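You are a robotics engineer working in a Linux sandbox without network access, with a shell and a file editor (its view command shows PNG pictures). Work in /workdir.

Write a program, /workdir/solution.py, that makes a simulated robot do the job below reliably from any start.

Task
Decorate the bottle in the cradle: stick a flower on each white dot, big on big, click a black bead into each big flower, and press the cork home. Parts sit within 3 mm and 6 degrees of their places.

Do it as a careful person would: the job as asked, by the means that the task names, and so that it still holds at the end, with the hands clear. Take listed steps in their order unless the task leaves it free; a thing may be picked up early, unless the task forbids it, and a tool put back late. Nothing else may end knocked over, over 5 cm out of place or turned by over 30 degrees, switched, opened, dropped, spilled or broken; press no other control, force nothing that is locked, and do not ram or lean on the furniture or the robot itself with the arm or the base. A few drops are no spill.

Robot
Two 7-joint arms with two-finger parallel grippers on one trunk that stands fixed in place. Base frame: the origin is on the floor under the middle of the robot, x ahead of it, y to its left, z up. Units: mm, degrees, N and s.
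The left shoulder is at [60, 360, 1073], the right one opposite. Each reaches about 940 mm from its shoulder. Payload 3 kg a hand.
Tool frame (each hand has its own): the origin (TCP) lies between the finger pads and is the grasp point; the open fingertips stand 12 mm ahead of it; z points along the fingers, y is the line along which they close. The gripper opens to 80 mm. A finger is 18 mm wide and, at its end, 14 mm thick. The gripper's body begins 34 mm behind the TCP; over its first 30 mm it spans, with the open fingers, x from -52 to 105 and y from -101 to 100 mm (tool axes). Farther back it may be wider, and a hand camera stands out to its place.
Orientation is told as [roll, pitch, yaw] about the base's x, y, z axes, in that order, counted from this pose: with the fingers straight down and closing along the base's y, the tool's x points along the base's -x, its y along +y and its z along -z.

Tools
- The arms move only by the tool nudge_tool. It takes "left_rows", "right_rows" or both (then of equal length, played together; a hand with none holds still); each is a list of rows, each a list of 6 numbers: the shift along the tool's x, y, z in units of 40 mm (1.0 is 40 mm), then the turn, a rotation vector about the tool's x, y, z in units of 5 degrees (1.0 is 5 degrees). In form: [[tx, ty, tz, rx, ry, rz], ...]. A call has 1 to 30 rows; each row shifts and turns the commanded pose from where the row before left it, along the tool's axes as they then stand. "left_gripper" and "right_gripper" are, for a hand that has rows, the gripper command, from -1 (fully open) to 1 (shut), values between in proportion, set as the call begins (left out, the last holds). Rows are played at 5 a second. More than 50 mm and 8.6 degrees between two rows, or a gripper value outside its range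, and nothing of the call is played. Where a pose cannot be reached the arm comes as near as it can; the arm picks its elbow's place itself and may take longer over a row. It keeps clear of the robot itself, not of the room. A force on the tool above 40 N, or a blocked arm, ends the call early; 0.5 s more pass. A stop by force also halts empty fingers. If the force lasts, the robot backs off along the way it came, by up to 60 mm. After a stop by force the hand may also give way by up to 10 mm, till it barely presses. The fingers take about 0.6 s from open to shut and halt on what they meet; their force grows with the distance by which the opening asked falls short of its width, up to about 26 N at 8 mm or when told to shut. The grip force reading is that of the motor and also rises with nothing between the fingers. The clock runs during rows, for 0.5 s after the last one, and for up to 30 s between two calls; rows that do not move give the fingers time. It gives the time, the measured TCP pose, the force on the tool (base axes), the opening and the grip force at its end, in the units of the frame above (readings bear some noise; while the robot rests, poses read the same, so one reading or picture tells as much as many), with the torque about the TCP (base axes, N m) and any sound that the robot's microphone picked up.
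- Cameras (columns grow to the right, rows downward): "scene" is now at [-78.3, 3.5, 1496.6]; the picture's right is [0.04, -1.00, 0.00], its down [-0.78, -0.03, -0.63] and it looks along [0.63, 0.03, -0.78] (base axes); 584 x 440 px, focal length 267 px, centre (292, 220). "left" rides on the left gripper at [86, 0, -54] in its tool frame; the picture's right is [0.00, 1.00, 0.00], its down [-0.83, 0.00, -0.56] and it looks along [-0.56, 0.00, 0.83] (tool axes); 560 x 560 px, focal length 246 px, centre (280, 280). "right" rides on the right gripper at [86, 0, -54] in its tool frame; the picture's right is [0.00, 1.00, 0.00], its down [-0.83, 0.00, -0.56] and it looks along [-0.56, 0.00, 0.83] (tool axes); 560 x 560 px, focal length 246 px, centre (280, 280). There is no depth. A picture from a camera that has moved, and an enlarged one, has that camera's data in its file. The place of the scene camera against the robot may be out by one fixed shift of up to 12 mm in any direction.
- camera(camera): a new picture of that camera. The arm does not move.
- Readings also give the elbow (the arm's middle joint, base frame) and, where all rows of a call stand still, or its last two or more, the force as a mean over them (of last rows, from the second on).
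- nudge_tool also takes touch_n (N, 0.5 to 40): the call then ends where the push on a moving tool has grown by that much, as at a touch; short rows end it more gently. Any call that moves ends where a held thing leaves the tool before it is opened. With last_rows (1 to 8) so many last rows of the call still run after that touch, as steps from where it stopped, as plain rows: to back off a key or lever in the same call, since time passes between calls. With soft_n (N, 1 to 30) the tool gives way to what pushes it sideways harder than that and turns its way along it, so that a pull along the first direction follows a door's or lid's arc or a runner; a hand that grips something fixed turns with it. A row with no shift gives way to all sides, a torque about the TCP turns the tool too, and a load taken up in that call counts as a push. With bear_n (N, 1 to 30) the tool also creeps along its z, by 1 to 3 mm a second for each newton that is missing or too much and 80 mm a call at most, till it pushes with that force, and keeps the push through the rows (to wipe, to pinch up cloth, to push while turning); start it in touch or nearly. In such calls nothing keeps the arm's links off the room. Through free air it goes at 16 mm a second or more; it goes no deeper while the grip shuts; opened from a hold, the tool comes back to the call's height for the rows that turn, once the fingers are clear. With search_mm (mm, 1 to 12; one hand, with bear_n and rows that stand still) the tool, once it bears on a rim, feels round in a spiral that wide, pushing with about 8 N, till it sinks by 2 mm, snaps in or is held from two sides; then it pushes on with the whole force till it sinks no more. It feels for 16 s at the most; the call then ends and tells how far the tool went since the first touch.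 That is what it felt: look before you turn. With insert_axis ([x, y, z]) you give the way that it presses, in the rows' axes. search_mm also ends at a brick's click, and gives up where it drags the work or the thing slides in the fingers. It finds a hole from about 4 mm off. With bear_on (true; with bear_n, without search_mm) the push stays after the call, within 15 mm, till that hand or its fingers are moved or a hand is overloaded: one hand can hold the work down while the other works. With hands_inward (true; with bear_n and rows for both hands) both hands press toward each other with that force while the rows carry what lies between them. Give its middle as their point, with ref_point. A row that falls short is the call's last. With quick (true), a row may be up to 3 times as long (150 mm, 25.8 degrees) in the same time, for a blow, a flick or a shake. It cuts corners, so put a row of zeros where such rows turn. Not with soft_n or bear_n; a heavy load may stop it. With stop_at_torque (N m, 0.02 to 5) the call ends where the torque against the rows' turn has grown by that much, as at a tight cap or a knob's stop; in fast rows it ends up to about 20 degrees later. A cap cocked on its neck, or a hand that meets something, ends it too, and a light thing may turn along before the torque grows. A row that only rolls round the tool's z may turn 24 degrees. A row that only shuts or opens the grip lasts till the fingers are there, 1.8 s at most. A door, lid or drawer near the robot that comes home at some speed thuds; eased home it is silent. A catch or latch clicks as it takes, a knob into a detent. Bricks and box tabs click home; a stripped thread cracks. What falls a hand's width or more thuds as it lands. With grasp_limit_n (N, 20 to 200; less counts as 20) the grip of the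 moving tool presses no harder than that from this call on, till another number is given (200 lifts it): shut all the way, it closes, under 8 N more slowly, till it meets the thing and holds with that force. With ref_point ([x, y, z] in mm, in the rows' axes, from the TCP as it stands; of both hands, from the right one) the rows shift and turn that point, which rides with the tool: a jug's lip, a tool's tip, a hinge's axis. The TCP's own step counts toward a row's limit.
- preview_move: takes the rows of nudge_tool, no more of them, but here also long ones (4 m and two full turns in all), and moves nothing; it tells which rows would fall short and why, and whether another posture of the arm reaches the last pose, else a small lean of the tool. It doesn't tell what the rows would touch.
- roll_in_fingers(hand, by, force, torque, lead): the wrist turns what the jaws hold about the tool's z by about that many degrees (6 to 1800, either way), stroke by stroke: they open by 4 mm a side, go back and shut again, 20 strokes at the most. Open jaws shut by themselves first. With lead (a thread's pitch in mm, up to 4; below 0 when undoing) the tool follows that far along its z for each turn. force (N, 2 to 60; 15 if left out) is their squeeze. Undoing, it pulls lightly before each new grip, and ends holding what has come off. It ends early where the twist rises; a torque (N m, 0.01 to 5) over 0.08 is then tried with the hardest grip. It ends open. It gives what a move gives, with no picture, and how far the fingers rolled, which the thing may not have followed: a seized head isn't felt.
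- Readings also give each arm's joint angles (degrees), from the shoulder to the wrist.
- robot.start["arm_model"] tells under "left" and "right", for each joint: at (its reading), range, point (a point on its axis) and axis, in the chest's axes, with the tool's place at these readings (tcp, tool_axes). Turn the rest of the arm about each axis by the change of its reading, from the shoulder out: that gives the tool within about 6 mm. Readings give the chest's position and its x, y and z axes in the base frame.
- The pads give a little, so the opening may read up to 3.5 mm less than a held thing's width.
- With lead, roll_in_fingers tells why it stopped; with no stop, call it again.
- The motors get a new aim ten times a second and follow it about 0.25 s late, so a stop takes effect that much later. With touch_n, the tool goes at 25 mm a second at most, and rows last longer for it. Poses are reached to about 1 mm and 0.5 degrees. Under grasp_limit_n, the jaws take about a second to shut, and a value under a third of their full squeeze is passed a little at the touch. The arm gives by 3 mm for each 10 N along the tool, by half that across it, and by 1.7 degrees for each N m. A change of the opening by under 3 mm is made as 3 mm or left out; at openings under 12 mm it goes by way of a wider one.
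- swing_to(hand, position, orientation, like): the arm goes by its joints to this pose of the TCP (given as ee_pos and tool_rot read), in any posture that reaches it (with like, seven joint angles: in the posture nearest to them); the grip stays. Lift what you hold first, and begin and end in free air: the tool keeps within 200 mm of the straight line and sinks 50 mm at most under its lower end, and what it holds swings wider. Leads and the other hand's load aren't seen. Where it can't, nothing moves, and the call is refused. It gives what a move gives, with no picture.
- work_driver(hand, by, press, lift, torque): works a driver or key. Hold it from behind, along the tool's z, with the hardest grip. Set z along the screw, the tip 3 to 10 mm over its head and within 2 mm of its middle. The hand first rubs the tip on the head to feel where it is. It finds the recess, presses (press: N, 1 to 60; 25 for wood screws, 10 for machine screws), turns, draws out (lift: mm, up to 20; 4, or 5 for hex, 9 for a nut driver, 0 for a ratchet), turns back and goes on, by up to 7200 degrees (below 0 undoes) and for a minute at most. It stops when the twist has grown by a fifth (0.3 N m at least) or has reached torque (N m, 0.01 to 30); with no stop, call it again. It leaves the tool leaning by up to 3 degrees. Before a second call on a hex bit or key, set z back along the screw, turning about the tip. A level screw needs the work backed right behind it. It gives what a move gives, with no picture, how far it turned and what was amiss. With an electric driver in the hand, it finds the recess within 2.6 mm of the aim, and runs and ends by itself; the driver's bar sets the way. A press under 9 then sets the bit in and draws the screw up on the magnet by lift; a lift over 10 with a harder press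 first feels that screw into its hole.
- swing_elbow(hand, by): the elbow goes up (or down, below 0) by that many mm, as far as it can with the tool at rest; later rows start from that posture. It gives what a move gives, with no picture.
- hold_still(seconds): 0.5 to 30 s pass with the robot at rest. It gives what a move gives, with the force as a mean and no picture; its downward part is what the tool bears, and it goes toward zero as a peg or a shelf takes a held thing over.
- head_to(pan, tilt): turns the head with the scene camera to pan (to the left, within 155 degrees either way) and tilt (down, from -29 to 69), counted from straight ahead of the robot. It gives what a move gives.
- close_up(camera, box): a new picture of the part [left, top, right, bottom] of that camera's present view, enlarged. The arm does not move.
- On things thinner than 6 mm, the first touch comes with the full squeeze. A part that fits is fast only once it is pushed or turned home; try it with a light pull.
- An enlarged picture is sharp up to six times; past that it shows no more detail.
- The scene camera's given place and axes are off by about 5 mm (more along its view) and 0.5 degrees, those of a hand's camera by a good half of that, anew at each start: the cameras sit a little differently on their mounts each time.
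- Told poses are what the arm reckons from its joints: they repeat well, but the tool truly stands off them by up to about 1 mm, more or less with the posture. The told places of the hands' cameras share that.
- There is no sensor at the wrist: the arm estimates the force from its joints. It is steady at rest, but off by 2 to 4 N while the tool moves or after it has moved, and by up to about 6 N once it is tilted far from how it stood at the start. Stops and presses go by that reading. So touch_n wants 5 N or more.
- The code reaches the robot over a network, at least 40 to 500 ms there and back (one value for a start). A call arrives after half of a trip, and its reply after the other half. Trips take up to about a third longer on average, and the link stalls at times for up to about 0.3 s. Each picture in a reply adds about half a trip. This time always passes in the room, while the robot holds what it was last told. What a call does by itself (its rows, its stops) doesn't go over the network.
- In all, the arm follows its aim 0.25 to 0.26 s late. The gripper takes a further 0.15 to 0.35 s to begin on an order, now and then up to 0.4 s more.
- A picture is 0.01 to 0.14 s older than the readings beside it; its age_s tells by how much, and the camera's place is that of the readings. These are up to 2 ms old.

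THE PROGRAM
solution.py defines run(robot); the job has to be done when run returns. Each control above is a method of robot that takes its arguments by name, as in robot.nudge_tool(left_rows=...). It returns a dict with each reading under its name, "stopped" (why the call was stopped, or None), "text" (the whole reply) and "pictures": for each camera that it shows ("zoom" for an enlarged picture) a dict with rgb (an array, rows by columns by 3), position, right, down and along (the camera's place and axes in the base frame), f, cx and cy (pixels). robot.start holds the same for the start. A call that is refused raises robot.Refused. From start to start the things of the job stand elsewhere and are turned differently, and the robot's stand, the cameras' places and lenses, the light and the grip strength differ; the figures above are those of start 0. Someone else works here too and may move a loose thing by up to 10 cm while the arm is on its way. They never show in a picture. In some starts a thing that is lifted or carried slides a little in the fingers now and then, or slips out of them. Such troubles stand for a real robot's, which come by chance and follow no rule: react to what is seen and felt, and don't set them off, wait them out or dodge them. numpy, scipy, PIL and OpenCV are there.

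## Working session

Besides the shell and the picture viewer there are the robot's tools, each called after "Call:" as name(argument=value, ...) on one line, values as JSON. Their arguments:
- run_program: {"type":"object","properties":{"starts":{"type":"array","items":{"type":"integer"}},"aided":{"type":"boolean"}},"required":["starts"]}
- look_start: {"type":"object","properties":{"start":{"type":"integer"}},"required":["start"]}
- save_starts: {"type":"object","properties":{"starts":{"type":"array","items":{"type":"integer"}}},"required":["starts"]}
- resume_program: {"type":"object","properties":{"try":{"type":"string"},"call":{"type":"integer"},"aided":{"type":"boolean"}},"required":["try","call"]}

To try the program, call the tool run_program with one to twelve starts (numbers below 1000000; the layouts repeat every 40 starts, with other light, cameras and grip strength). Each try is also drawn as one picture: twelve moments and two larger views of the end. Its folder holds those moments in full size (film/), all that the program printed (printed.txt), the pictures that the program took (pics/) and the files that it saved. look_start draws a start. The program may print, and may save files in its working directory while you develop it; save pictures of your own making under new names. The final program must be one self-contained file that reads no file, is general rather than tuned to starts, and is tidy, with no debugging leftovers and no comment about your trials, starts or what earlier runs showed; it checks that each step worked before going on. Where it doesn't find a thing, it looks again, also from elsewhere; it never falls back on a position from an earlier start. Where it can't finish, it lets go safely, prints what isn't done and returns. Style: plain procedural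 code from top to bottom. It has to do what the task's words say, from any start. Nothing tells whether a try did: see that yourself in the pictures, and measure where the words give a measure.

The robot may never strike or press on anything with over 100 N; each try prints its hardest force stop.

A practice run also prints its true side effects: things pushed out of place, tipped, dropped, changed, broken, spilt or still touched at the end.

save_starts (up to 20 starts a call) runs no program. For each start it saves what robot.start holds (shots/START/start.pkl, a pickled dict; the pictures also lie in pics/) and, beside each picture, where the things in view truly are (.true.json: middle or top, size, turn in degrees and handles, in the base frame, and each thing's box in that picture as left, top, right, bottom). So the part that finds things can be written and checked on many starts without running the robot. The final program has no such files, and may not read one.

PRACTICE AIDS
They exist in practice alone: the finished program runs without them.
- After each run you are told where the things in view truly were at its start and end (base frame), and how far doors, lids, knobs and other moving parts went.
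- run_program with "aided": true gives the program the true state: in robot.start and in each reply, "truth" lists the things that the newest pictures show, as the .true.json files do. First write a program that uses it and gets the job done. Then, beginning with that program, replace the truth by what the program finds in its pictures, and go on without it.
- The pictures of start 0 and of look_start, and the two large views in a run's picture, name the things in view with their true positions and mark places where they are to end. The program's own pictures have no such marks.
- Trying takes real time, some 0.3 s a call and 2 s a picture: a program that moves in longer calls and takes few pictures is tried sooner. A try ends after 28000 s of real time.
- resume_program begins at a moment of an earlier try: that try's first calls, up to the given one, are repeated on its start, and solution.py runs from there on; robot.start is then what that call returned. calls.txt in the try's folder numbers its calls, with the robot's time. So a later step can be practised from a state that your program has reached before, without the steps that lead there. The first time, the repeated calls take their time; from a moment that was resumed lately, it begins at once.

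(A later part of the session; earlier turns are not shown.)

```bash
cd /workdir; cat src/i_act.py src/j_job.py
```

```text
# ---------------------------------------------------------------- handling

def creep(hand, pose, touch):
    """Move slowly to a pose. Tells whether something was touched on the way."""
    stopped = go(hand, [pose], step=1.5, touch_n=touch)
    if stopped and "as much as was asked" not in stopped:
        raise Trouble(f"the {hand} arm was stopped: {stopped}")
    return bool(stopped)


def rise(hand, height=25):
    """Lift the hand straight up."""
    move(hand, [shifted(state[hand]["pose"], UP * height)], step=12)


def let_go(hand, wider=7):
    """Open the fingers a little, leave the part where it is, and lift the hand off it."""
    arm = state[hand]
    arm["held"] = None
    set_opening(hand, arm["opening"] + wider)
    rise(hand)


def check_grip(hand):
    held = state[hand]["held"]
    if state[hand]["opening"] < 0.6 * np.ptp(np.vstack(SHAPES[held["kind"]]), axis=0).min() + 2:
        state[hand]["held"] = None
        raise Trouble(f"the {NAMES[held['kind']]} is not between the fingers")


def pick(part, plan):
    """Take a part as planned. Tells whether the hand could get there."""
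    hand, pose = plan["hand"], plan["pose"]
    make_room_for(hand)
    if not travel(hand, shifted(pose, UP * 30), plan["opening"] + 8, [pose]):
        return False
    seen = fit_part(part, [close_up(hand, part["centre"], 32)], (3, 3, 0.5, 1, 1, 3))
    log('hover', seen)  # DEV
    forget(part)
    state["tried"].append((hand, pose))
    state["last seen"] = part["centre"]
    if not seen["shown"]:
        seen = part
    elif seen["match"] < 0.55 * part["match"]:
        raise Trouble(f"the {NAMES[part['kind']]} is no longer where it was")
    pose = shifted(pose, seen["centre"] - part["centre"])
    move(hand, [shifted(pose, UP * 14)], opening=plan["opening"])
    move(hand, [shifted(pose, UP * 6)], step=4)
    if creep(hand, pose, 7) and state[hand]["pose"][2] > pose[2] + 2:
        raise Trouble(f"the fingers did not get round the {NAMES[part['kind']]}")
    held = in_hand(seen, state[hand]["pose"])
    print('   at grip', (state[hand]["pose"] - pose).round(1))  # DEV
    play(hand, [STILL] * 6, opening=0)
    state[hand]["held"] = dict(held, centre=held["centre"] * [1, 0, 1])
    check_grip(hand)
    rise(hand)
    check_grip(hand)
    return True


def lay_down(hand):
    """Lay the held part on a free spot of the board."""
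    make_room_for(hand)
    held = state[hand]["held"]
    poses, costs = layings(hand, held)
    for k in cheapest(costs, 12):
        if travel(hand, shifted(poses[k], UP * 20), then=[poses[k]]):
            check_grip(hand)
            move(hand, [shifted(poses[k], UP * 6)], step=5)
            creep(hand, poses[k], 6)
            laid = in_room(held, state[hand]["pose"])
            state["last seen"] = laid["centre"]
            let_go(hand)
            state["loose"].append({"kind": held["kind"], "centre": laid["centre"], "axes": laid["axes"], "sure": 2})
            return state["loose"][-1]
    raise Trouble(f"there is no way to lay the {NAMES[held['kind']]} down")


def lay_anew(part):
    """Pick a part up anyhow and lay it on a free spot. Gives it there, or None."""
    for plan in plans(part, None)[:8]:
        log('stage', part, plan)  # DEV
        if pick(part, plan):
            return lay_down(plan["hand"])
    return None


def fetch(seat):
    """Get a part into a grip from which it fits a seat.

    A part that sits badly in the seat is taken up again. Where there is no such grip, the part
    is laid down anew, or else what lies in the way.
    """
    kind, near, stray = seat["kind"], seat["centre"], seat["part"]
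    seat["part"] = None
    state["loose"] += [stray] if stray else []
    for _ in range(6):
        part, stray = stray or find(kind, near), None
        neighbours = neighbours_of(part)
        for plan in plans(part, seat)[:6]:
            log('plan', part, plan)  # DEV
            if pick(part, plan):
                return plan["hand"]
        laid = lay_anew(part)
        if not laid and not any(lay_anew(other) for other in neighbours):
            state["passed over"].append(part)
            raise Trouble(f"the {NAMES[kind]} cannot be gripped where it lies")
        near = (laid or part)["centre"]
    raise Trouble(f"the {NAMES[kind]} would not lie well for a grip")


def held_as_seen(held, view):
    """How a view shows the held part to sit between the pads, which keep it square to them."""
    tool, closing = axes_of(view["pose"]), np.array([0, 1, 0])
    pointing = unit(held["axes"][:, 2] * [1, 0, 1])
    square = Rotation.align_vectors([pointing], [held["axes"][:, 2]])[0].as_matrix() @ held["axes"]
    sight = unit(held["centre"] * [1, 0, 1] - CAMERA_PLACE)
    axes = block_diag(*[tool @ np.c_[np.cross(closing, line), closing, line] for line in (sight, pointing)])
    spins = [0] if held["kind"] in HEADS else [0, -20, 20]
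    fits = []
    for slide, tip, spin, _ in block([0, -2.5, 2.5], [0, -15, 15], spins, 0):
        guess = dict(held, centre=held["centre"] + slide * np.cross(closing, sight), gripped=True,
                     axes=turn(closing * tip) @ turn(pointing * spin) @ square)
        fits.append(fit_part(in_room(guess, view["pose"]), [view], (2, 0.3, 0.08, 0.3, 3, 10), axes,
                             (2, 1.6, 1.2, 0.8, 0.6)))
    best = max(fits, key=lambda fit: fit["match"] - 0.004 * angle_between(fit["axes"][:, 2], tool @ pointing))
    return dict(best, gripped=False)


def look_at_held(hand):
    """Measure again how the held part sits between the pads."""
    arm = state[hand]
    check_grip(hand)
    held = arm["held"]
    view = close_up(hand, in_room(held, arm["pose"])["centre"], 4 + 0.8 * np.ptp(points_of(held), axis=0).max())
    dump('held', view, held=held)  # DEV
    seen = held_as_seen(held, view)
    log('held', seen, was=held, now=in_hand(seen, arm["pose"]))  # DEV
    if seen["match"] < 0.3:
        raise Trouble(f"the {NAMES[held['kind']]} does not sit well in the fingers")
    arm["held"] = in_hand(seen, arm["pose"])


def seated(hand, seat, like):
    """The pose, nearest in its angles to a given one, that has the held part in its seat."""
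    held, outward = state[hand]["held"], seat["axes"][:, 2]
    pointing = unit(held["axes"][:, 2] * [1, 0, 1])
    tool = axes_of(like)
    tool = Rotation.align_vectors([outward], [tool @ pointing])[0].as_matrix() @ tool
    angles = angles_of(tool)
    angles[2] += 360 * round((like[5] - angles[2]) / 360)
    height = SHOULDER[held["kind"]] + shortfall(held["kind"], held["centre"], pointing)
    return pose_with(seat["centre"] + outward * height, held["centre"], *angles)


def bring(hand, seat):
    """Carry the held part to where the camera sees it and its seat. Gives the seated pose."""
    poses, costs = seatings(hand, state[hand]["held"], seat, slack=2)
    outward = seat["axes"][:, 2]
    for k in cheapest(costs, 15):
        if travel(hand, lookouts(poses[[k]], outward)[0], then=[shifted(poses[k], outward * 22), poses[k]]):
            look_at_held(hand)
            return poses[k]
    raise Trouble(f"the {hand} hand cannot bring the {NAMES[seat['kind']]} to its place")


def bear(hand, direction, force, travel_limit):
    """Move along a line, step by step, till the hand pushes with a force or something snaps.

    The hand gives way to side forces.
    """
    arm = state[hand]
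    axes, start, snapped = axes_of(arm["pose"]), arm["pose"][:3], state["snapped"]
    for _ in range(25):
        felt = arm["force"] - arm["idle force"]
        missing = force + felt @ direction
        print('     push %.1f' % ((arm["pose"][:3] - start) @ direction), arm["pose"][:3].round(1), felt.round(1), state['snapped'])  # DEV
        if abs(missing) < 2 or abs((arm["pose"][:3] - start) @ direction) > travel_limit:
            return
        sideways = felt - direction * (felt @ direction)
        step = direction * np.clip(missing / 2.8, -4, 3) + np.clip(sideways / 12, -0.6, 0.6)
        if play(hand, [[*(step @ axes / 80), 0, 0, 0]] * 2 + [STILL] * 2) or state["snapped"] != snapped:
            return


def press(hand, point, direction, force, seconds, but, slope=0):
    """Press on a point with the shut fingertips, which dip toward the side of the slope.

    Gives how far past the point they came, or None if the hand cannot get there.
    """
    arm = state[hand]
    for pose, tip in touchings(hand, point, unit(direction - slope), obstacles(but)):
        if travel(hand, shifted(pose, -14 * direction), 0, [pose]):
            move(hand, [shifted(pose, -5 * direction)], step=3)
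            arm["idle force"] = arm["force"]
            print('   press pose', pose.round(1))  # DEV
            if not creep(hand, shifted(pose, 9 * direction), 6):
                raise Trouble("the fingertips met nothing to press on")
            if not state["snapped"]:
                bear(hand, direction, force, 25)
            note(state["robot"].hold_still(seconds=seconds))
            reached = arm["pose"][:3]
            move(hand, [shifted(arm["pose"], -14 * direction)], step=4)
            move(hand, [shifted(pose, -14 * direction)], step=8)
            return (reached + axes_of(pose) @ tip - point) @ direction
    return None


def brace(hand):
    """Stand the shut fingers just behind the end stop of the cradle, so the board cannot slide."""
    along = state["bench"]["axes"][:, 0]
    for pose, _ in touchings(hand, from_bench([END_STOP[1] + 2, 0, -10]), -along, obstacles()):
        if travel(hand, shifted(pose, 8 * along), 0, [pose]):
            print('   brace', pose.round())  # DEV
            creep(hand, pose, 6)
            return
    raise Trouble(f"the {hand} hand cannot reach the end stop of the cradle")


# ---------------------------------------------------------------- the steps of the job

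def inward_of(seat):
    """The level way from a seat to the bottle's middle line; nothing for a seat near that line."""
    across = state["bottle"]["axes"][:, 1]
    aside = (seat["centre"] - state["bottle"]["centre"]) @ across
    return -across * np.sign(aside) * (abs(aside) > 15)


def dot_in(view, seat):
    """The middle of a seat's dot as a view shows it."""
    dot, radius, seen = find_circle(view, smooth_colours(view)[0], painted_spot(seat), seat["radius"], 4)
    print('   dot', (dot - seat["centre"]).round(1), round(radius, 1), round(seen, 2))  # DEV
    if seen < 0.75 or abs(radius - seat["radius"]) > 1:
        raise Trouble("the dot is not where it was")
    return np.r_[dot[:2], seat["centre"][2]]


def astray(seat):
    """Whether a flower lies so far off its dot that it has to be taken up again."""
    return FAMILY[seat["kind"]] == "flower" and gap_between(seat["part"], seat) > 2.2


def set_flower(seat):
    """Lay a flower on its dot, a hair toward the flat of the bottle."""
    hand = fetch(seat)
    arm = state[hand]
    pose = bring(hand, seat)
    dot = dot_in(close_up(hand, seat["centre"], 20), seat)
    place = dot + 0.7 * inward_of(seat)
    pose = seated(hand, dict(seat, centre=place), pose)
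    aim = place + UP * SHOULDER[seat["kind"]]
    for lift in (8, 8, 0):
        move(hand, [shifted(pose, UP * 20), shifted(pose, UP * 9)], step=8)
        move(hand, [shifted(pose, UP * 4)], step=3)
        creep(hand, shifted(pose, -4 * UP), 6)
        check_grip(hand)
        if arm["pose"][2] > pose[2] + 3:
            raise Trouble("the flower did not get down to its dot")
        flower = in_room(arm["held"], arm["pose"])
        flower["centre"][2] = aim[2]
        view = close_up(hand, aim, 20)
        dump('contact', view, part=flower, aim=aim)  # DEV
        flower = fit_part(flower, [view], (2, 2, 0.1, 1, 1, 5))
        miss = (flower["centre"] - aim) * [1, 1, 0]
        log('contact', flower, off=(arm["pose"] - pose).round(1), miss=miss.round(1))  # DEV
        if flower["match"] < 0.35:
            raise Trouble("the flower does not lie flat on its dot")
        if np.linalg.norm(miss) < 1 or not lift:
            break
        pose = shifted(pose, (arm["pose"][:3] - pose[:3]) * [1, 1, 0] - miss)
        rise(hand, lift)
    let_go(hand)
    state["last seen"] = aim
    flower = fit_part(flower, [close_up(hand, aim, 22)], (3, 3, 0.1, 1, 1, 10))
    log('released', flower, miss=(flower["centre"] - aim).round(1))  # DEV
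    if flower["match"] > 0.45:
        seat["part"] = dict(flower, centre=flower["centre"] + seat["centre"] - dot)
        if bead_in(seat):
            bead_in(seat)["centre"][:2] = seat["part"]["centre"][:2]
    if not seat["part"] or astray(seat):
        raise Trouble("the flower did not stay on the middle of its dot")


def set_bead(seat):
    """Stand a bead in the hole of a big flower."""
    seat["centre"] = top_of(seat["under"]["part"])
    hand = fetch(seat)
    arm = state[hand]
    for _ in range(3):
        pose = bring(hand, seat)
        view = close_up(hand, seat["centre"], 20)
        flower = fit_part(seat["under"]["part"], [view], (3, 3, 0.1, 0.5, 0.5, 5))
        top = flower["centre"] + UP * SHOULDER["big"]
        hole, radius, seen = find_circle(view, -smooth_colours(view)[1], top, 2.8, 1.2)
        log('hole', flower, off=(hole - top).round(2), r=round(radius, 2), seen=seen)  # DEV
        if seen < 0.6 or abs(radius - 2.8) > 0.7:
            raise Trouble("the hole of the flower is not where it was")
        pose = seated(hand, dict(seat, centre=hole), pose)
        move(hand, [shifted(pose, UP * 22), shifted(pose, UP * 13)], step=8)
        move(hand, [shifted(pose, UP * 7)], step=3)
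        creep(hand, pose, 6)
        check_grip(hand)
        bead = in_room(arm["held"], arm["pose"])
        height = bead["centre"][2] - SHOULDER["bead"] - hole[2]
        print('   in', (arm["pose"] - pose).round(1), pose.round(), 'height %.1f' % height)  # DEV
        dump('beadin', close_up(hand, hole, 20), held=arm["held"], hole=hole); truth('bead', hole)  # DEV
        if height < 4.2 or state["snapped"]:
            let_go(hand)
            middle = seat["under"]["part"]["centre"] + UP * (SHOULDER["big"] + SHOULDER["bead"] + 1)
            seat["part"] = dict(bead, centre=middle, axes=np.eye(3), sunk=True)
            return
        rise(hand, 15)
    raise Trouble("the stem of the bead did not find the hole")


def set_cork(seat):
    """Put the cork into the neck and push it in, while the other hand backs the cradle."""
    hand = fetch(seat)
    arm, outward = state[hand], seat["axes"][:, 2]
    pose = bring(hand, seat)
    brace(other_hand(hand))
    look_at_held(hand)
    pose = seated(hand, seat, pose)
    move(hand, [shifted(pose, outward * 24), shifted(pose, outward * 19)], step=3)
    arm["idle force"] = arm["force"]
    creep(hand, shifted(pose, outward * 7), 10)
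    print('   in', ((arm["pose"] - pose)[:3] @ state["bench"]["axes"]).round(1), arm["force"])  # DEV
    if (arm["pose"] - pose)[:3] @ outward > 11:
        move(hand, [shifted(pose, outward * 24)], step=5)
        raise Trouble("the cork did not find the neck")
    bear(hand, -outward, 30, 30)
    bear(hand, -outward, 11, 15)
    cork = in_room(arm["held"], arm["pose"])
    seat["part"] = dict(cork, centre=seat["centre"] + outward * SHOULDER["cork"], sunk=True)
    let_go(hand, 14)
    seat["home"] = state["snapped"]


def bead_in(seat):
    return next((other["part"] for other in state["seats"] if other.get("under") is seat), None)


def press_flower(hand, seat):
    """Press a flower onto its dot. At the rounded edge of the bottle, press on its inner side."""
    part, inward = bead_in(seat) or seat["part"], inward_of(seat)
    point = top_of(part) + 3.5 * inward * (part is seat["part"])
    depth = press(hand, point, -UP, 18, 2.5, part, 0.13 * inward)
    if depth is None:
        return False
    print('   pressed %.1f' % depth)  # DEV
    seat.update(home=True, lie=None)
    return True


def press_home(hand, seat):
    """Press a bead or the cork till it snaps in, or has shown that it goes no deeper."""
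    part, outward = dict(seat["part"], axes=seat["axes"]), seat["axes"][:, 2]
    if part["kind"] == "cork":
        brace(other_hand(hand))
    force = 30 if seat["tries"] < 3 else 34
    depth = press(hand, top_of(part), -outward, force, 0.5, seat["part"], 0.1 * inward_of(seat))
    if depth is None:
        return False
    print('   pressed %.1f' % depth, state["snapped"])  # DEV
    seat["home"] = state["snapped"] or (seat["tries"] > 2 and depth > -1.5)
    if seat["home"] and "under" in seat:
        # The snap may shake the flower loose, so that is pressed on once more.
        seat["under"].update(home=False, tries=0)
    return True


def with_either_hand(step, seat):
    """Do a step with the hand that is at work or, where that cannot reach, with the other."""
    for hand in sorted(seat["hands"], key=lambda side: side != state["busy"]):
        make_room_for(hand)
        if step(hand, seat):
            return
    raise Trouble(f"no hand can reach the {NAMES[seat['kind']]} in its place")


# ---------------------------------------------------------------- the job

def look_down():
    """A view of the bottle from above, and the bottle as its outline shows it."""
    hands = sorted(state["hands"], key=lambda side: side != state["busy"])
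    for _ in range(2):
        middle = state["bottle"]["centre"]
        if any(face(hand, middle + UP * BOTTLE_TOP, 230) for hand in hands):
            view = close_up(state["busy"], middle, 150)
            fits = [fit_shape(state["bottle"], [outline_of(view, patch)], (50, 50, 0.01))
                    for patch in blue_patches(view, 3000)[:2]]
            bottle = min(fits, key=lambda fit: fit["misfit"], default=None)
            if bottle and bottle["misfit"] < 2:
                return view, bottle
        park(state["busy"])
        rough = find_bottle()
        follow(dict(rough, centre=np.r_[rough["centre"][:2], middle[2]]))
    raise Trouble("the bottle was lost from sight")


def check_seat(seat, view):
    """See whether a seat's part is still there, and still as it should be."""
    hand, doubt = state["busy"], (3, 3, 0.1, 0.5, 0.5, 5)
    part = fit_part(seat["part"], [view], doubt)
    if part["match"] < 0.4 and face(hand, seat["centre"], 165):
        say('closer %s %.2f' % (seat["kind"], part["match"]))  # DEV
        part = fit_part(seat["part"], [close_up(hand, seat["centre"], 30)], doubt)
    lie = ((part["centre"] - seat["centre"]) @ state["bottle"]["axes"])[:2]
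    log(' seat', part, off=lie.round(1))  # DEV
    seat["part"] = part
    if part["match"] < 0.3:
        print(f"a {NAMES[seat['kind']]} has left its place")
        say('gone %s %.2f' % (seat["kind"], part["match"]))  # DEV
        seat.update(part=None, home=False)
        look_over(hand, seat["centre"], 125, 280)
    elif seat["kind"] == "cork":
        seat["home"] &= -lie[0] < SHOULDER["cork"] + 0.5
    elif seat["kind"] != "bead":
        if seat["lie"] is None:
            seat["lie"] = lie
        if np.linalg.norm(lie - seat["lie"]) > 1 and seat["home"]: say('shifted %s %s' % (seat["kind"], (lie - seat["lie"]).round(1)))  # DEV
        seat["home"] &= np.linalg.norm(lie - seat["lie"]) < 1 and not astray(seat)
        if astray(seat): say('off %s %s' % (seat["kind"], lie.round(1)))  # DEV


def check_work():
    """Look at the bottle from above: where it lies now, and which parts are in place."""
    view, bottle = look_down()
    follow(bottle)
    follow(by_its_paint(bottle, view))
    bottle = state["bottle"]
    dump('check', view, bottle=bottle, seats=state["seats"])  # DEV
    print('  check p%d' % NP[0], to_bench(bottle["centre"]).round(1), 'yaw %.1f misfit %.2f paint %.2f' % (np.degrees(np.arctan2(*(state["bench"]["axes"].T @ bottle["axes"])[1::-1, 0])), bottle["misfit"], bottle["match"]), state["busy"], state[state["busy"]]["joints"].round().astype(int)); truth('bottle', bottle["centre"])  # DEV
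    turned = angle_between(bottle["axes"][:, 0], state["bench"]["axes"][:, 0]) > 5
    if turned or gap_between(bottle, state["bench"]) > 4:
        shift = (bottle["centre"] - state["bench"]["centre"]) * [1, 1, 0]
        axes = (bottle if turned else state["bench"])["axes"]
        for hand in state["hands"]:
            state[hand]["bench"] = dict(bottle, centre=state[hand]["bench"]["centre"] + shift, axes=axes)
        state["bench"] = state[state["busy"]]["bench"]
    for seat in state["seats"]:
        if seat["part"] and seat.get("under", seat)["part"]:
            check_seat(seat, view)


def attempt(step, *things):
    """Do a step. Tells whether it worked out, and prints what went wrong if not."""
    try:
        step(*things)
    except (Trouble, state["robot"].Refused, ValueError, cv2.error) as trouble:
        print(trouble)
        say('! %s: %s' % (step.__name__, str(trouble)[:90])); isinstance(trouble, Trouble) or __import__('traceback').print_exc(file=open('out.txt', 'a'))  # DEV
        return False
    return True


def put_aside(hand):
    check_grip(hand)
    rise(hand)
    lay_down(hand)


def free_hand(hand):
    """Lay down what a hand still holds, and lift it off the work."""
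    arm = state[hand]
    if arm["held"]:
        attempt(put_aside, hand)
    if arm["held"]:
        creep(hand, shifted(arm["pose"], -UP * 150), 6)
        state["last seen"] = arm["pose"][:3]
        let_go(hand)
    elif to_bench(arm["pose"][:3])[2] < 60:
        go(hand, [shifted(arm["pose"], UP * 30)], step=10)


def free_hands():
    for hand in sorted(HANDS, key=lambda side: bool(state[side]["held"])):
        attempt(free_hand, hand)


def list_seats():
    """The places that take a part, in the order of the job; the flowers from the neck on."""
    hands = state["hands"]
    dots = max((state[hand]["dots"] for hand in hands), key=len)
    flowers = [{"kind": "big" if dot["radius"] > 8.5 else "small", "radius": dot["radius"], "hands": hands,
                "centre": np.r_[dot["centre"][:2], from_bench(UP * BOTTLE_TOP)[2]], "axes": np.eye(3)}
               for dot in sorted(dots, key=lambda dot: to_bench(dot["centre"])[0])]
    beads = [{"kind": "bead", "under": seat, "hands": hands, "axes": np.eye(3),
              "centre": seat["centre"] + UP * 2 * SHOULDER["big"]} for seat in flowers if seat["kind"] == "big"]
    beads.sort(key=lambda seat: -to_bench(seat["centre"])[1])
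    cork = {"kind": "cork", "hands": [nearest_hand(from_bench([MOUTH - 300, 0, 0]))],
            "centre": from_bench([MOUTH, 0, 0]), "axes": state["bench"]["axes"] @ turn([0, -90, 0])}
    seats = flowers + beads + [cork]
    for seat in seats:
        seat.update(part=None, home=False, lie=None, tries=0, tried=[])
    return seats


def prepare():
    """Find the bottle, calibrate the hands' cameras on it, note its paint, look over the bench."""
    for hand in HANDS:
        park(hand)
    state["bench"] = state["bottle"] = find_bottle()
    state["hands"] = [hand for hand in HANDS if calibrate(hand) or calibrate(hand)]
    if not state["hands"]:
        raise Trouble("the bottle could not be measured")
    state["seats"] = list_seats()
    view, bottle = look_down()
    follow(bottle)
    state["paint"] = paint_plan(view, bottle)[0]
    for seat in state["seats"]:
        if FAMILY[seat["kind"]] == "flower":
            seat["centre"] = dot_in(view, seat)
    survey([-40], 150, 330)
    print('loose', [(p['kind'], to_bench(p['centre'])[:2].round().tolist()) for p in state['loose'] if p['sure'] > SURE])  # DEV


def next_seat():
    for seat in state["seats"]:
        if not seat["home"] and seat["tries"] < 8 and seat.get("under", {"home": True})["home"]:
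            return seat
    return None


def fill(seat):
    """One try at getting a part into a seat and fast there."""
    print('SEAT', seat['kind'], to_bench(seat['centre']).round(), 'try', seat['tries'], 't', round(time.time() - T0))  # DEV
    family = FAMILY[seat["kind"]]
    seat["tries"] += 1
    state.update({"tried": seat["tried"], "snapped": False, "last seen": None})
    if not seat["part"] or astray(seat):
        {"flower": set_flower, "bead": set_bead, "cork": set_cork}[family](seat)
    if not seat["home"]:
        with_either_hand(press_flower if family == "flower" else press_home, seat)


def run(robot):
    state.clear()
    state.update({"robot": robot, "loose": [], "passed over": [], "seats": [], "snapped": False})
    for hand in HANDS:
        state[hand] = {"pose": np.zeros(6), "mount": np.zeros(9), "held": None}
    note(robot.start)

    ready = attempt(prepare) or attempt(prepare)
    while ready and (seat := next_seat()):
        worked = attempt(fill, seat)
        free_hands()
        if not worked or wrung(state["busy"]):
            attempt(park, state["busy"])
        attempt(check_work)
        if not worked and state["last seen"] is not None:
            attempt(look_over, nearest_hand(state["last seen"]), state["last seen"], 125, 280)
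    for hand in HANDS:
        attempt(park, hand)

    undone = [NAMES[seat["kind"]] for seat in state["seats"] if not seat["home"]]
    if not ready:
        print("Not done: nothing was put on the bottle.")
    elif undone:
        print("Not done: " + ", ".join(undone) + ".")
    else:
        print("Done: every part is in its place.")
```

```bash
cd /workdir; cat src/c_vision.py src/d_shapes.py
```

```text
# ---------------------------------------------------------------- pictures

def as_view(picture, camera):
    """A picture with the place and axes of its camera, corrected by the calibration."""
    axes = np.array([picture["right"], picture["down"], picture["along"]]).T
    view = {"rgb": picture["rgb"], "f": picture["f"], "mid": np.r_[picture["cx"], picture["cy"]],
            "eye": np.array(picture["position"]), "axes": axes, "camera": camera}
    if camera in HANDS:
        view.update(pose=state[camera]["pose"], opening=state[camera]["opening"])
        view = remounted(view, state[camera]["mount"])
    return view


def remounted(view, mount):
    """The view after a shift and a turn of its camera on the mount, and a shift in the room."""
    eye = view["eye"] + view["axes"] @ mount[:3] + mount[6:]
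    return dict(view, eye=eye, axes=view["axes"] @ turn(mount[3:6]))


def pixels_of(view, points):
    seen = (points - view["eye"]) @ view["axes"]
    return view["mid"] + view["f"] * seen[..., :2] / seen[..., 2:]


def rays_of(view, pixels):
    flat = (np.asarray(pixels, float) - view["mid"]) / view["f"]
    return np.concatenate([flat, np.ones_like(flat[..., :1])], -1) @ view["axes"].T


def on_level(view, pixels, height):
    """Where the pixels lie on a level plane."""
    rays = rays_of(view, pixels)
    return view["eye"] + rays * (height - view["eye"][2]) / rays[..., 2:]


def scale_at(view, point):
    """Pixels for each mm at a point."""
    return view["f"] / ((point - view["eye"]) @ view["axes"][:, 2])


def picture(camera):
    return as_view(state["robot"].camera(camera=camera)["pictures"][camera], camera)


def enlarged(camera, middle, half, size=(560, 560)):
    """An enlarged picture of a square about a pixel."""
    half = int(np.clip(half, size[0] / 12 + 1, min(size) / 2))
    left, top = np.clip(np.round(middle).astype(int) - half, 0, np.array(size) - 2 * half).tolist()
    reply = state["robot"].close_up(camera=camera, box=[left, top, left + 2 * half, top + 2 * half])
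    return as_view(reply["pictures"]["zoom"], camera)


def close_up(hand, point, radius):
    """An enlarged picture, from the hand's camera, of what lies within a radius of a point."""
    arm = state[hand]
    tool = axes_of(arm["pose"])
    axes = np.c_[[0, 1, 0], np.cross(CAMERA_SIGHT, [0, 1, 0]), CAMERA_SIGHT]
    lens = state["robot"].start["pictures"][hand]
    view = remounted({"eye": arm["pose"][:3] + tool @ CAMERA_PLACE, "axes": tool @ axes,
                      "f": lens["f"], "mid": np.r_[lens["cx"], lens["cy"]]}, arm["mount"])
    return enlarged(hand, pixels_of(view, point), 1.1 * radius * scale_at(view, point))


def face(hand, point, distance, sights=(-UP,), aside=0):
    """Bring the hand's camera to face a point, looking so many degrees aside of the sights."""
    aim = CAMERA_PLACE + CAMERA_SIGHT * distance
    poses = np.array([pose_with(point, aim, 0, pitch, yaw)
                      for pitch in range(-30, 46, 15) for yaw in range(-240, 241, 20)])
    poses = poses[clearance(poses, 80, obstacles()) > 20]
    if not len(poses):
        return False
    apart = np.min([angle_between(axes_of(poses) @ CAMERA_SIGHT, sight) for sight in sights], 0)
    hidden = screened(point + revolved([(9, 3)], 6), carried(poses, CAMERA_PLACE[None])).mean(1)
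    cost = strain(hand, poses) + effort(hand, poses) + np.abs(apart - aside) / 12 + 3 * hidden
    make_room_for(hand)
    return any(travel(hand, poses[k], 80) for k in cheapest(cost, 15))


def smooth_colours(view, blur=1.0):
    """Red, green and blue of a picture, with the grain taken out."""
    return cv2.GaussianBlur(view["rgb"].astype(np.float32), (0, 0), blur).transpose(2, 0, 1)


def blobs(mask, least):
    """The connected patches of a mask, largest first, each as an array of pixels."""
    count, labels, stats, _ = cv2.connectedComponentsWithStats(mask.astype(np.uint8))
    order = [k for k in 1 + np.argsort(-stats[1:, 4]) if stats[k, 4] >= least]
    return [np.argwhere(labels == k)[:, ::-1] + 0.5 for k in order[:60]]


def filled(view, pixels, grow=0):
    """A mask of the hull round these pixels, grown by so many pixels."""
    mask = np.zeros(view["rgb"].shape[:2], np.uint8)
    hull = cv2.convexHull(np.clip(pixels, -5000, 5000).astype(np.int32))
    cv2.fillConvexPoly(mask, hull, 1)
    if grow >= 1:
        cv2.polylines(mask, [hull], True, 1, int(2 * grow))
    return mask > 0


def sample(image, pixels):
    grid = (pixels - 0.5).astype(np.float32)
    return cv2.remap(image, grid[..., 0], grid[..., 1], cv2.INTER_LINEAR,
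                     borderMode=cv2.BORDER_REPLICATE)


def find_circle(view, image, centre, radius, reach):
    """The rim of a nearly level disc that is brighter than its surroundings.

    Gives its centre, its radius and the share of the rim that was seen.
    """
    angles = np.linspace(0, 2 * np.pi, 60, endpoint=False)
    spokes = np.c_[np.cos(angles), np.sin(angles)]
    oval = np.c_[np.cos(2 * angles), np.sin(2 * angles)]
    for reach in (reach, reach / 2, reach / 4):
        radii = np.linspace(radius - reach, radius + reach, 61)
        flat = spokes[:, None] * radii[:, None]
        shades = sample(image, pixels_of(view, centre + flat @ np.eye(2, 3)))
        drops = cv2.GaussianBlur(-np.gradient(shades, axis=1), (0, 1), 2)
        rim = flat[np.arange(len(flat)), drops.argmax(1)]
        fit = least_squares(lambda x: np.linalg.norm(rim - x[:2], axis=1) - x[2] - oval @ x[3:],
                            [0, 0, radius, 0, 0], loss="cauchy", f_scale=reach / 10)
        centre, radius = centre + np.r_[fit.x[:2], 0], fit.x[2]
    limit = 0.1 + 0.6 / scale_at(view, centre)
    return centre, radius, np.mean((np.abs(fit.fun) < limit) & (drops.max(1) > 0))


# ---------------------------------------------------------------- shapes

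def revolved(profile, count=24):
    """Points round the z axis for a profile of (radius, z)."""
    angles = np.linspace(0, 2 * np.pi, count, endpoint=False)
    return np.array([[r * np.cos(a), r * np.sin(a), z] for r, z in profile for a in angles])


def flower_shape(spread, length, width):
    """Five oval petals with rounded tops, the first one along x."""
    profile = [(0.92, -4.5), (1, -2), (0.99, 2.1), (0.86, 3.6), (0.55, 4.5)]
    petal = revolved(profile) * [length, width, 1] + [spread, 0, 0]
    petal = np.vstack([petal, revolved([(2, -4.5), (2, 4.5)], 10)])
    return [petal @ turn(UP * 72 * k).T for k in range(5)]


def bottle_shape():
    """The flat bottle on its side, in the bench frame."""
    rings = [(-52, 22, 18), (-48, 34, 20), (-38, 46.5, 22), (-24, 51.5, 22), (94, 47.5, 22),
             (100, 45, 20), (102.5, 40, 16)]
    angles = np.linspace(0, 2 * np.pi, 40, endpoint=False)
    across, high = [np.sign(w) * np.abs(w) ** 0.5 for w in (np.cos(angles), np.sin(angles))]
    body = [np.c_[np.full(len(angles), u), across * v, high * z] for u, v, z in rings]
    neck = revolved([(13.5, -102), (15, -100), (17.5, -86)])[:, [2, 0, 1]]
    return [np.vstack(body), neck]


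# A shape is a list of convex pieces. A part has its origin in the middle of the band where it
# is gripped, and goes in along its -z.
HEADS = {"bead": [(5.35, -3.9), (5.8, -3.3), (5.8, 3.5), (3.4, 6)],
         "cork": [(14.5, -9.5), (15.9, -8.5), (15.9, 7.5), (13.8, 9.5)]}
SHAPES = {
    "big": flower_shape(8.7, 5.25, 5.45),
    "small": flower_shape(5.35, 3.65, 3.55),
    "bead": [revolved(HEADS["bead"]), revolved([(1.5, -9.9), (2.25, -8.6), (2.25, -3)])],
    "cork": [revolved(HEADS["cork"]), revolved([(8.5, -25.5), (10.5, -23), (10.5, -9)])],
    "bottle": bottle_shape()}
COMPASS = np.array([[np.cos(a), np.sin(a)] for a in np.arange(48) * np.pi / 24])


def points_of(part):
    return np.vstack(SHAPES[part["kind"]]) @ part["axes"].T + part["centre"]


def radius_of(part):
    return SHAPES[part["kind"]][0][:, 0].max()


def top_of(part):
    return part["centre"] + part["axes"][:, 2] * SHAPES[part["kind"]][0][:, 2].max()


def tilt_of(part):
    return angle_between(part["axes"][:, 2], UP)


def outline_of(view, pixels):
    """How far a patch of pixels reaches in each direction of the picture."""
    hull = cv2.convexHull(pixels.astype(np.float32))[:, 0]
    ends = hull[(hull @ COMPASS.T).argmax(0)]
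    inside = ((ends > 2) & (ends < np.array(view["rgb"].shape[1::-1]) - 2)).all(1)
    return {"view": view, "reach": (ends * COMPASS).sum(1) + 0.3, "use": inside}


def fit_shape(part, outlines, shift=(50, 50, 50), twist=(0.01, 0.01, 90), soft=1):
    """Move a part till it fills its outlines.

    `shift` and `twist` tell how far it may be off along and about each axis of the room.
    The result has a "misfit" in mm.
    """
    def moved(x):
        return dict(part, centre=part["centre"] + x[:3], axes=turn(x[3:]) @ part["axes"])

    def misses(x):
        points = points_of(moved(x))
        return np.concatenate([
            line["use"] * ((pixels_of(line["view"], points) @ COMPASS.T).max(0) - line["reach"])
            / scale_at(line["view"], part["centre"]) for line in outlines])

    def residuals(x):
        errors = misses(x)
        return np.r_[errors / (1 + (errors / soft) ** 2) ** 0.25, x / np.r_[shift, twist]]

    x = least_squares(residuals, np.full(6, 0.01), x_scale=[1, 1, 1, 5, 5, 5], max_nfev=30).x
    return dict(moved(x), misfit=np.abs(misses(x)).mean())
```

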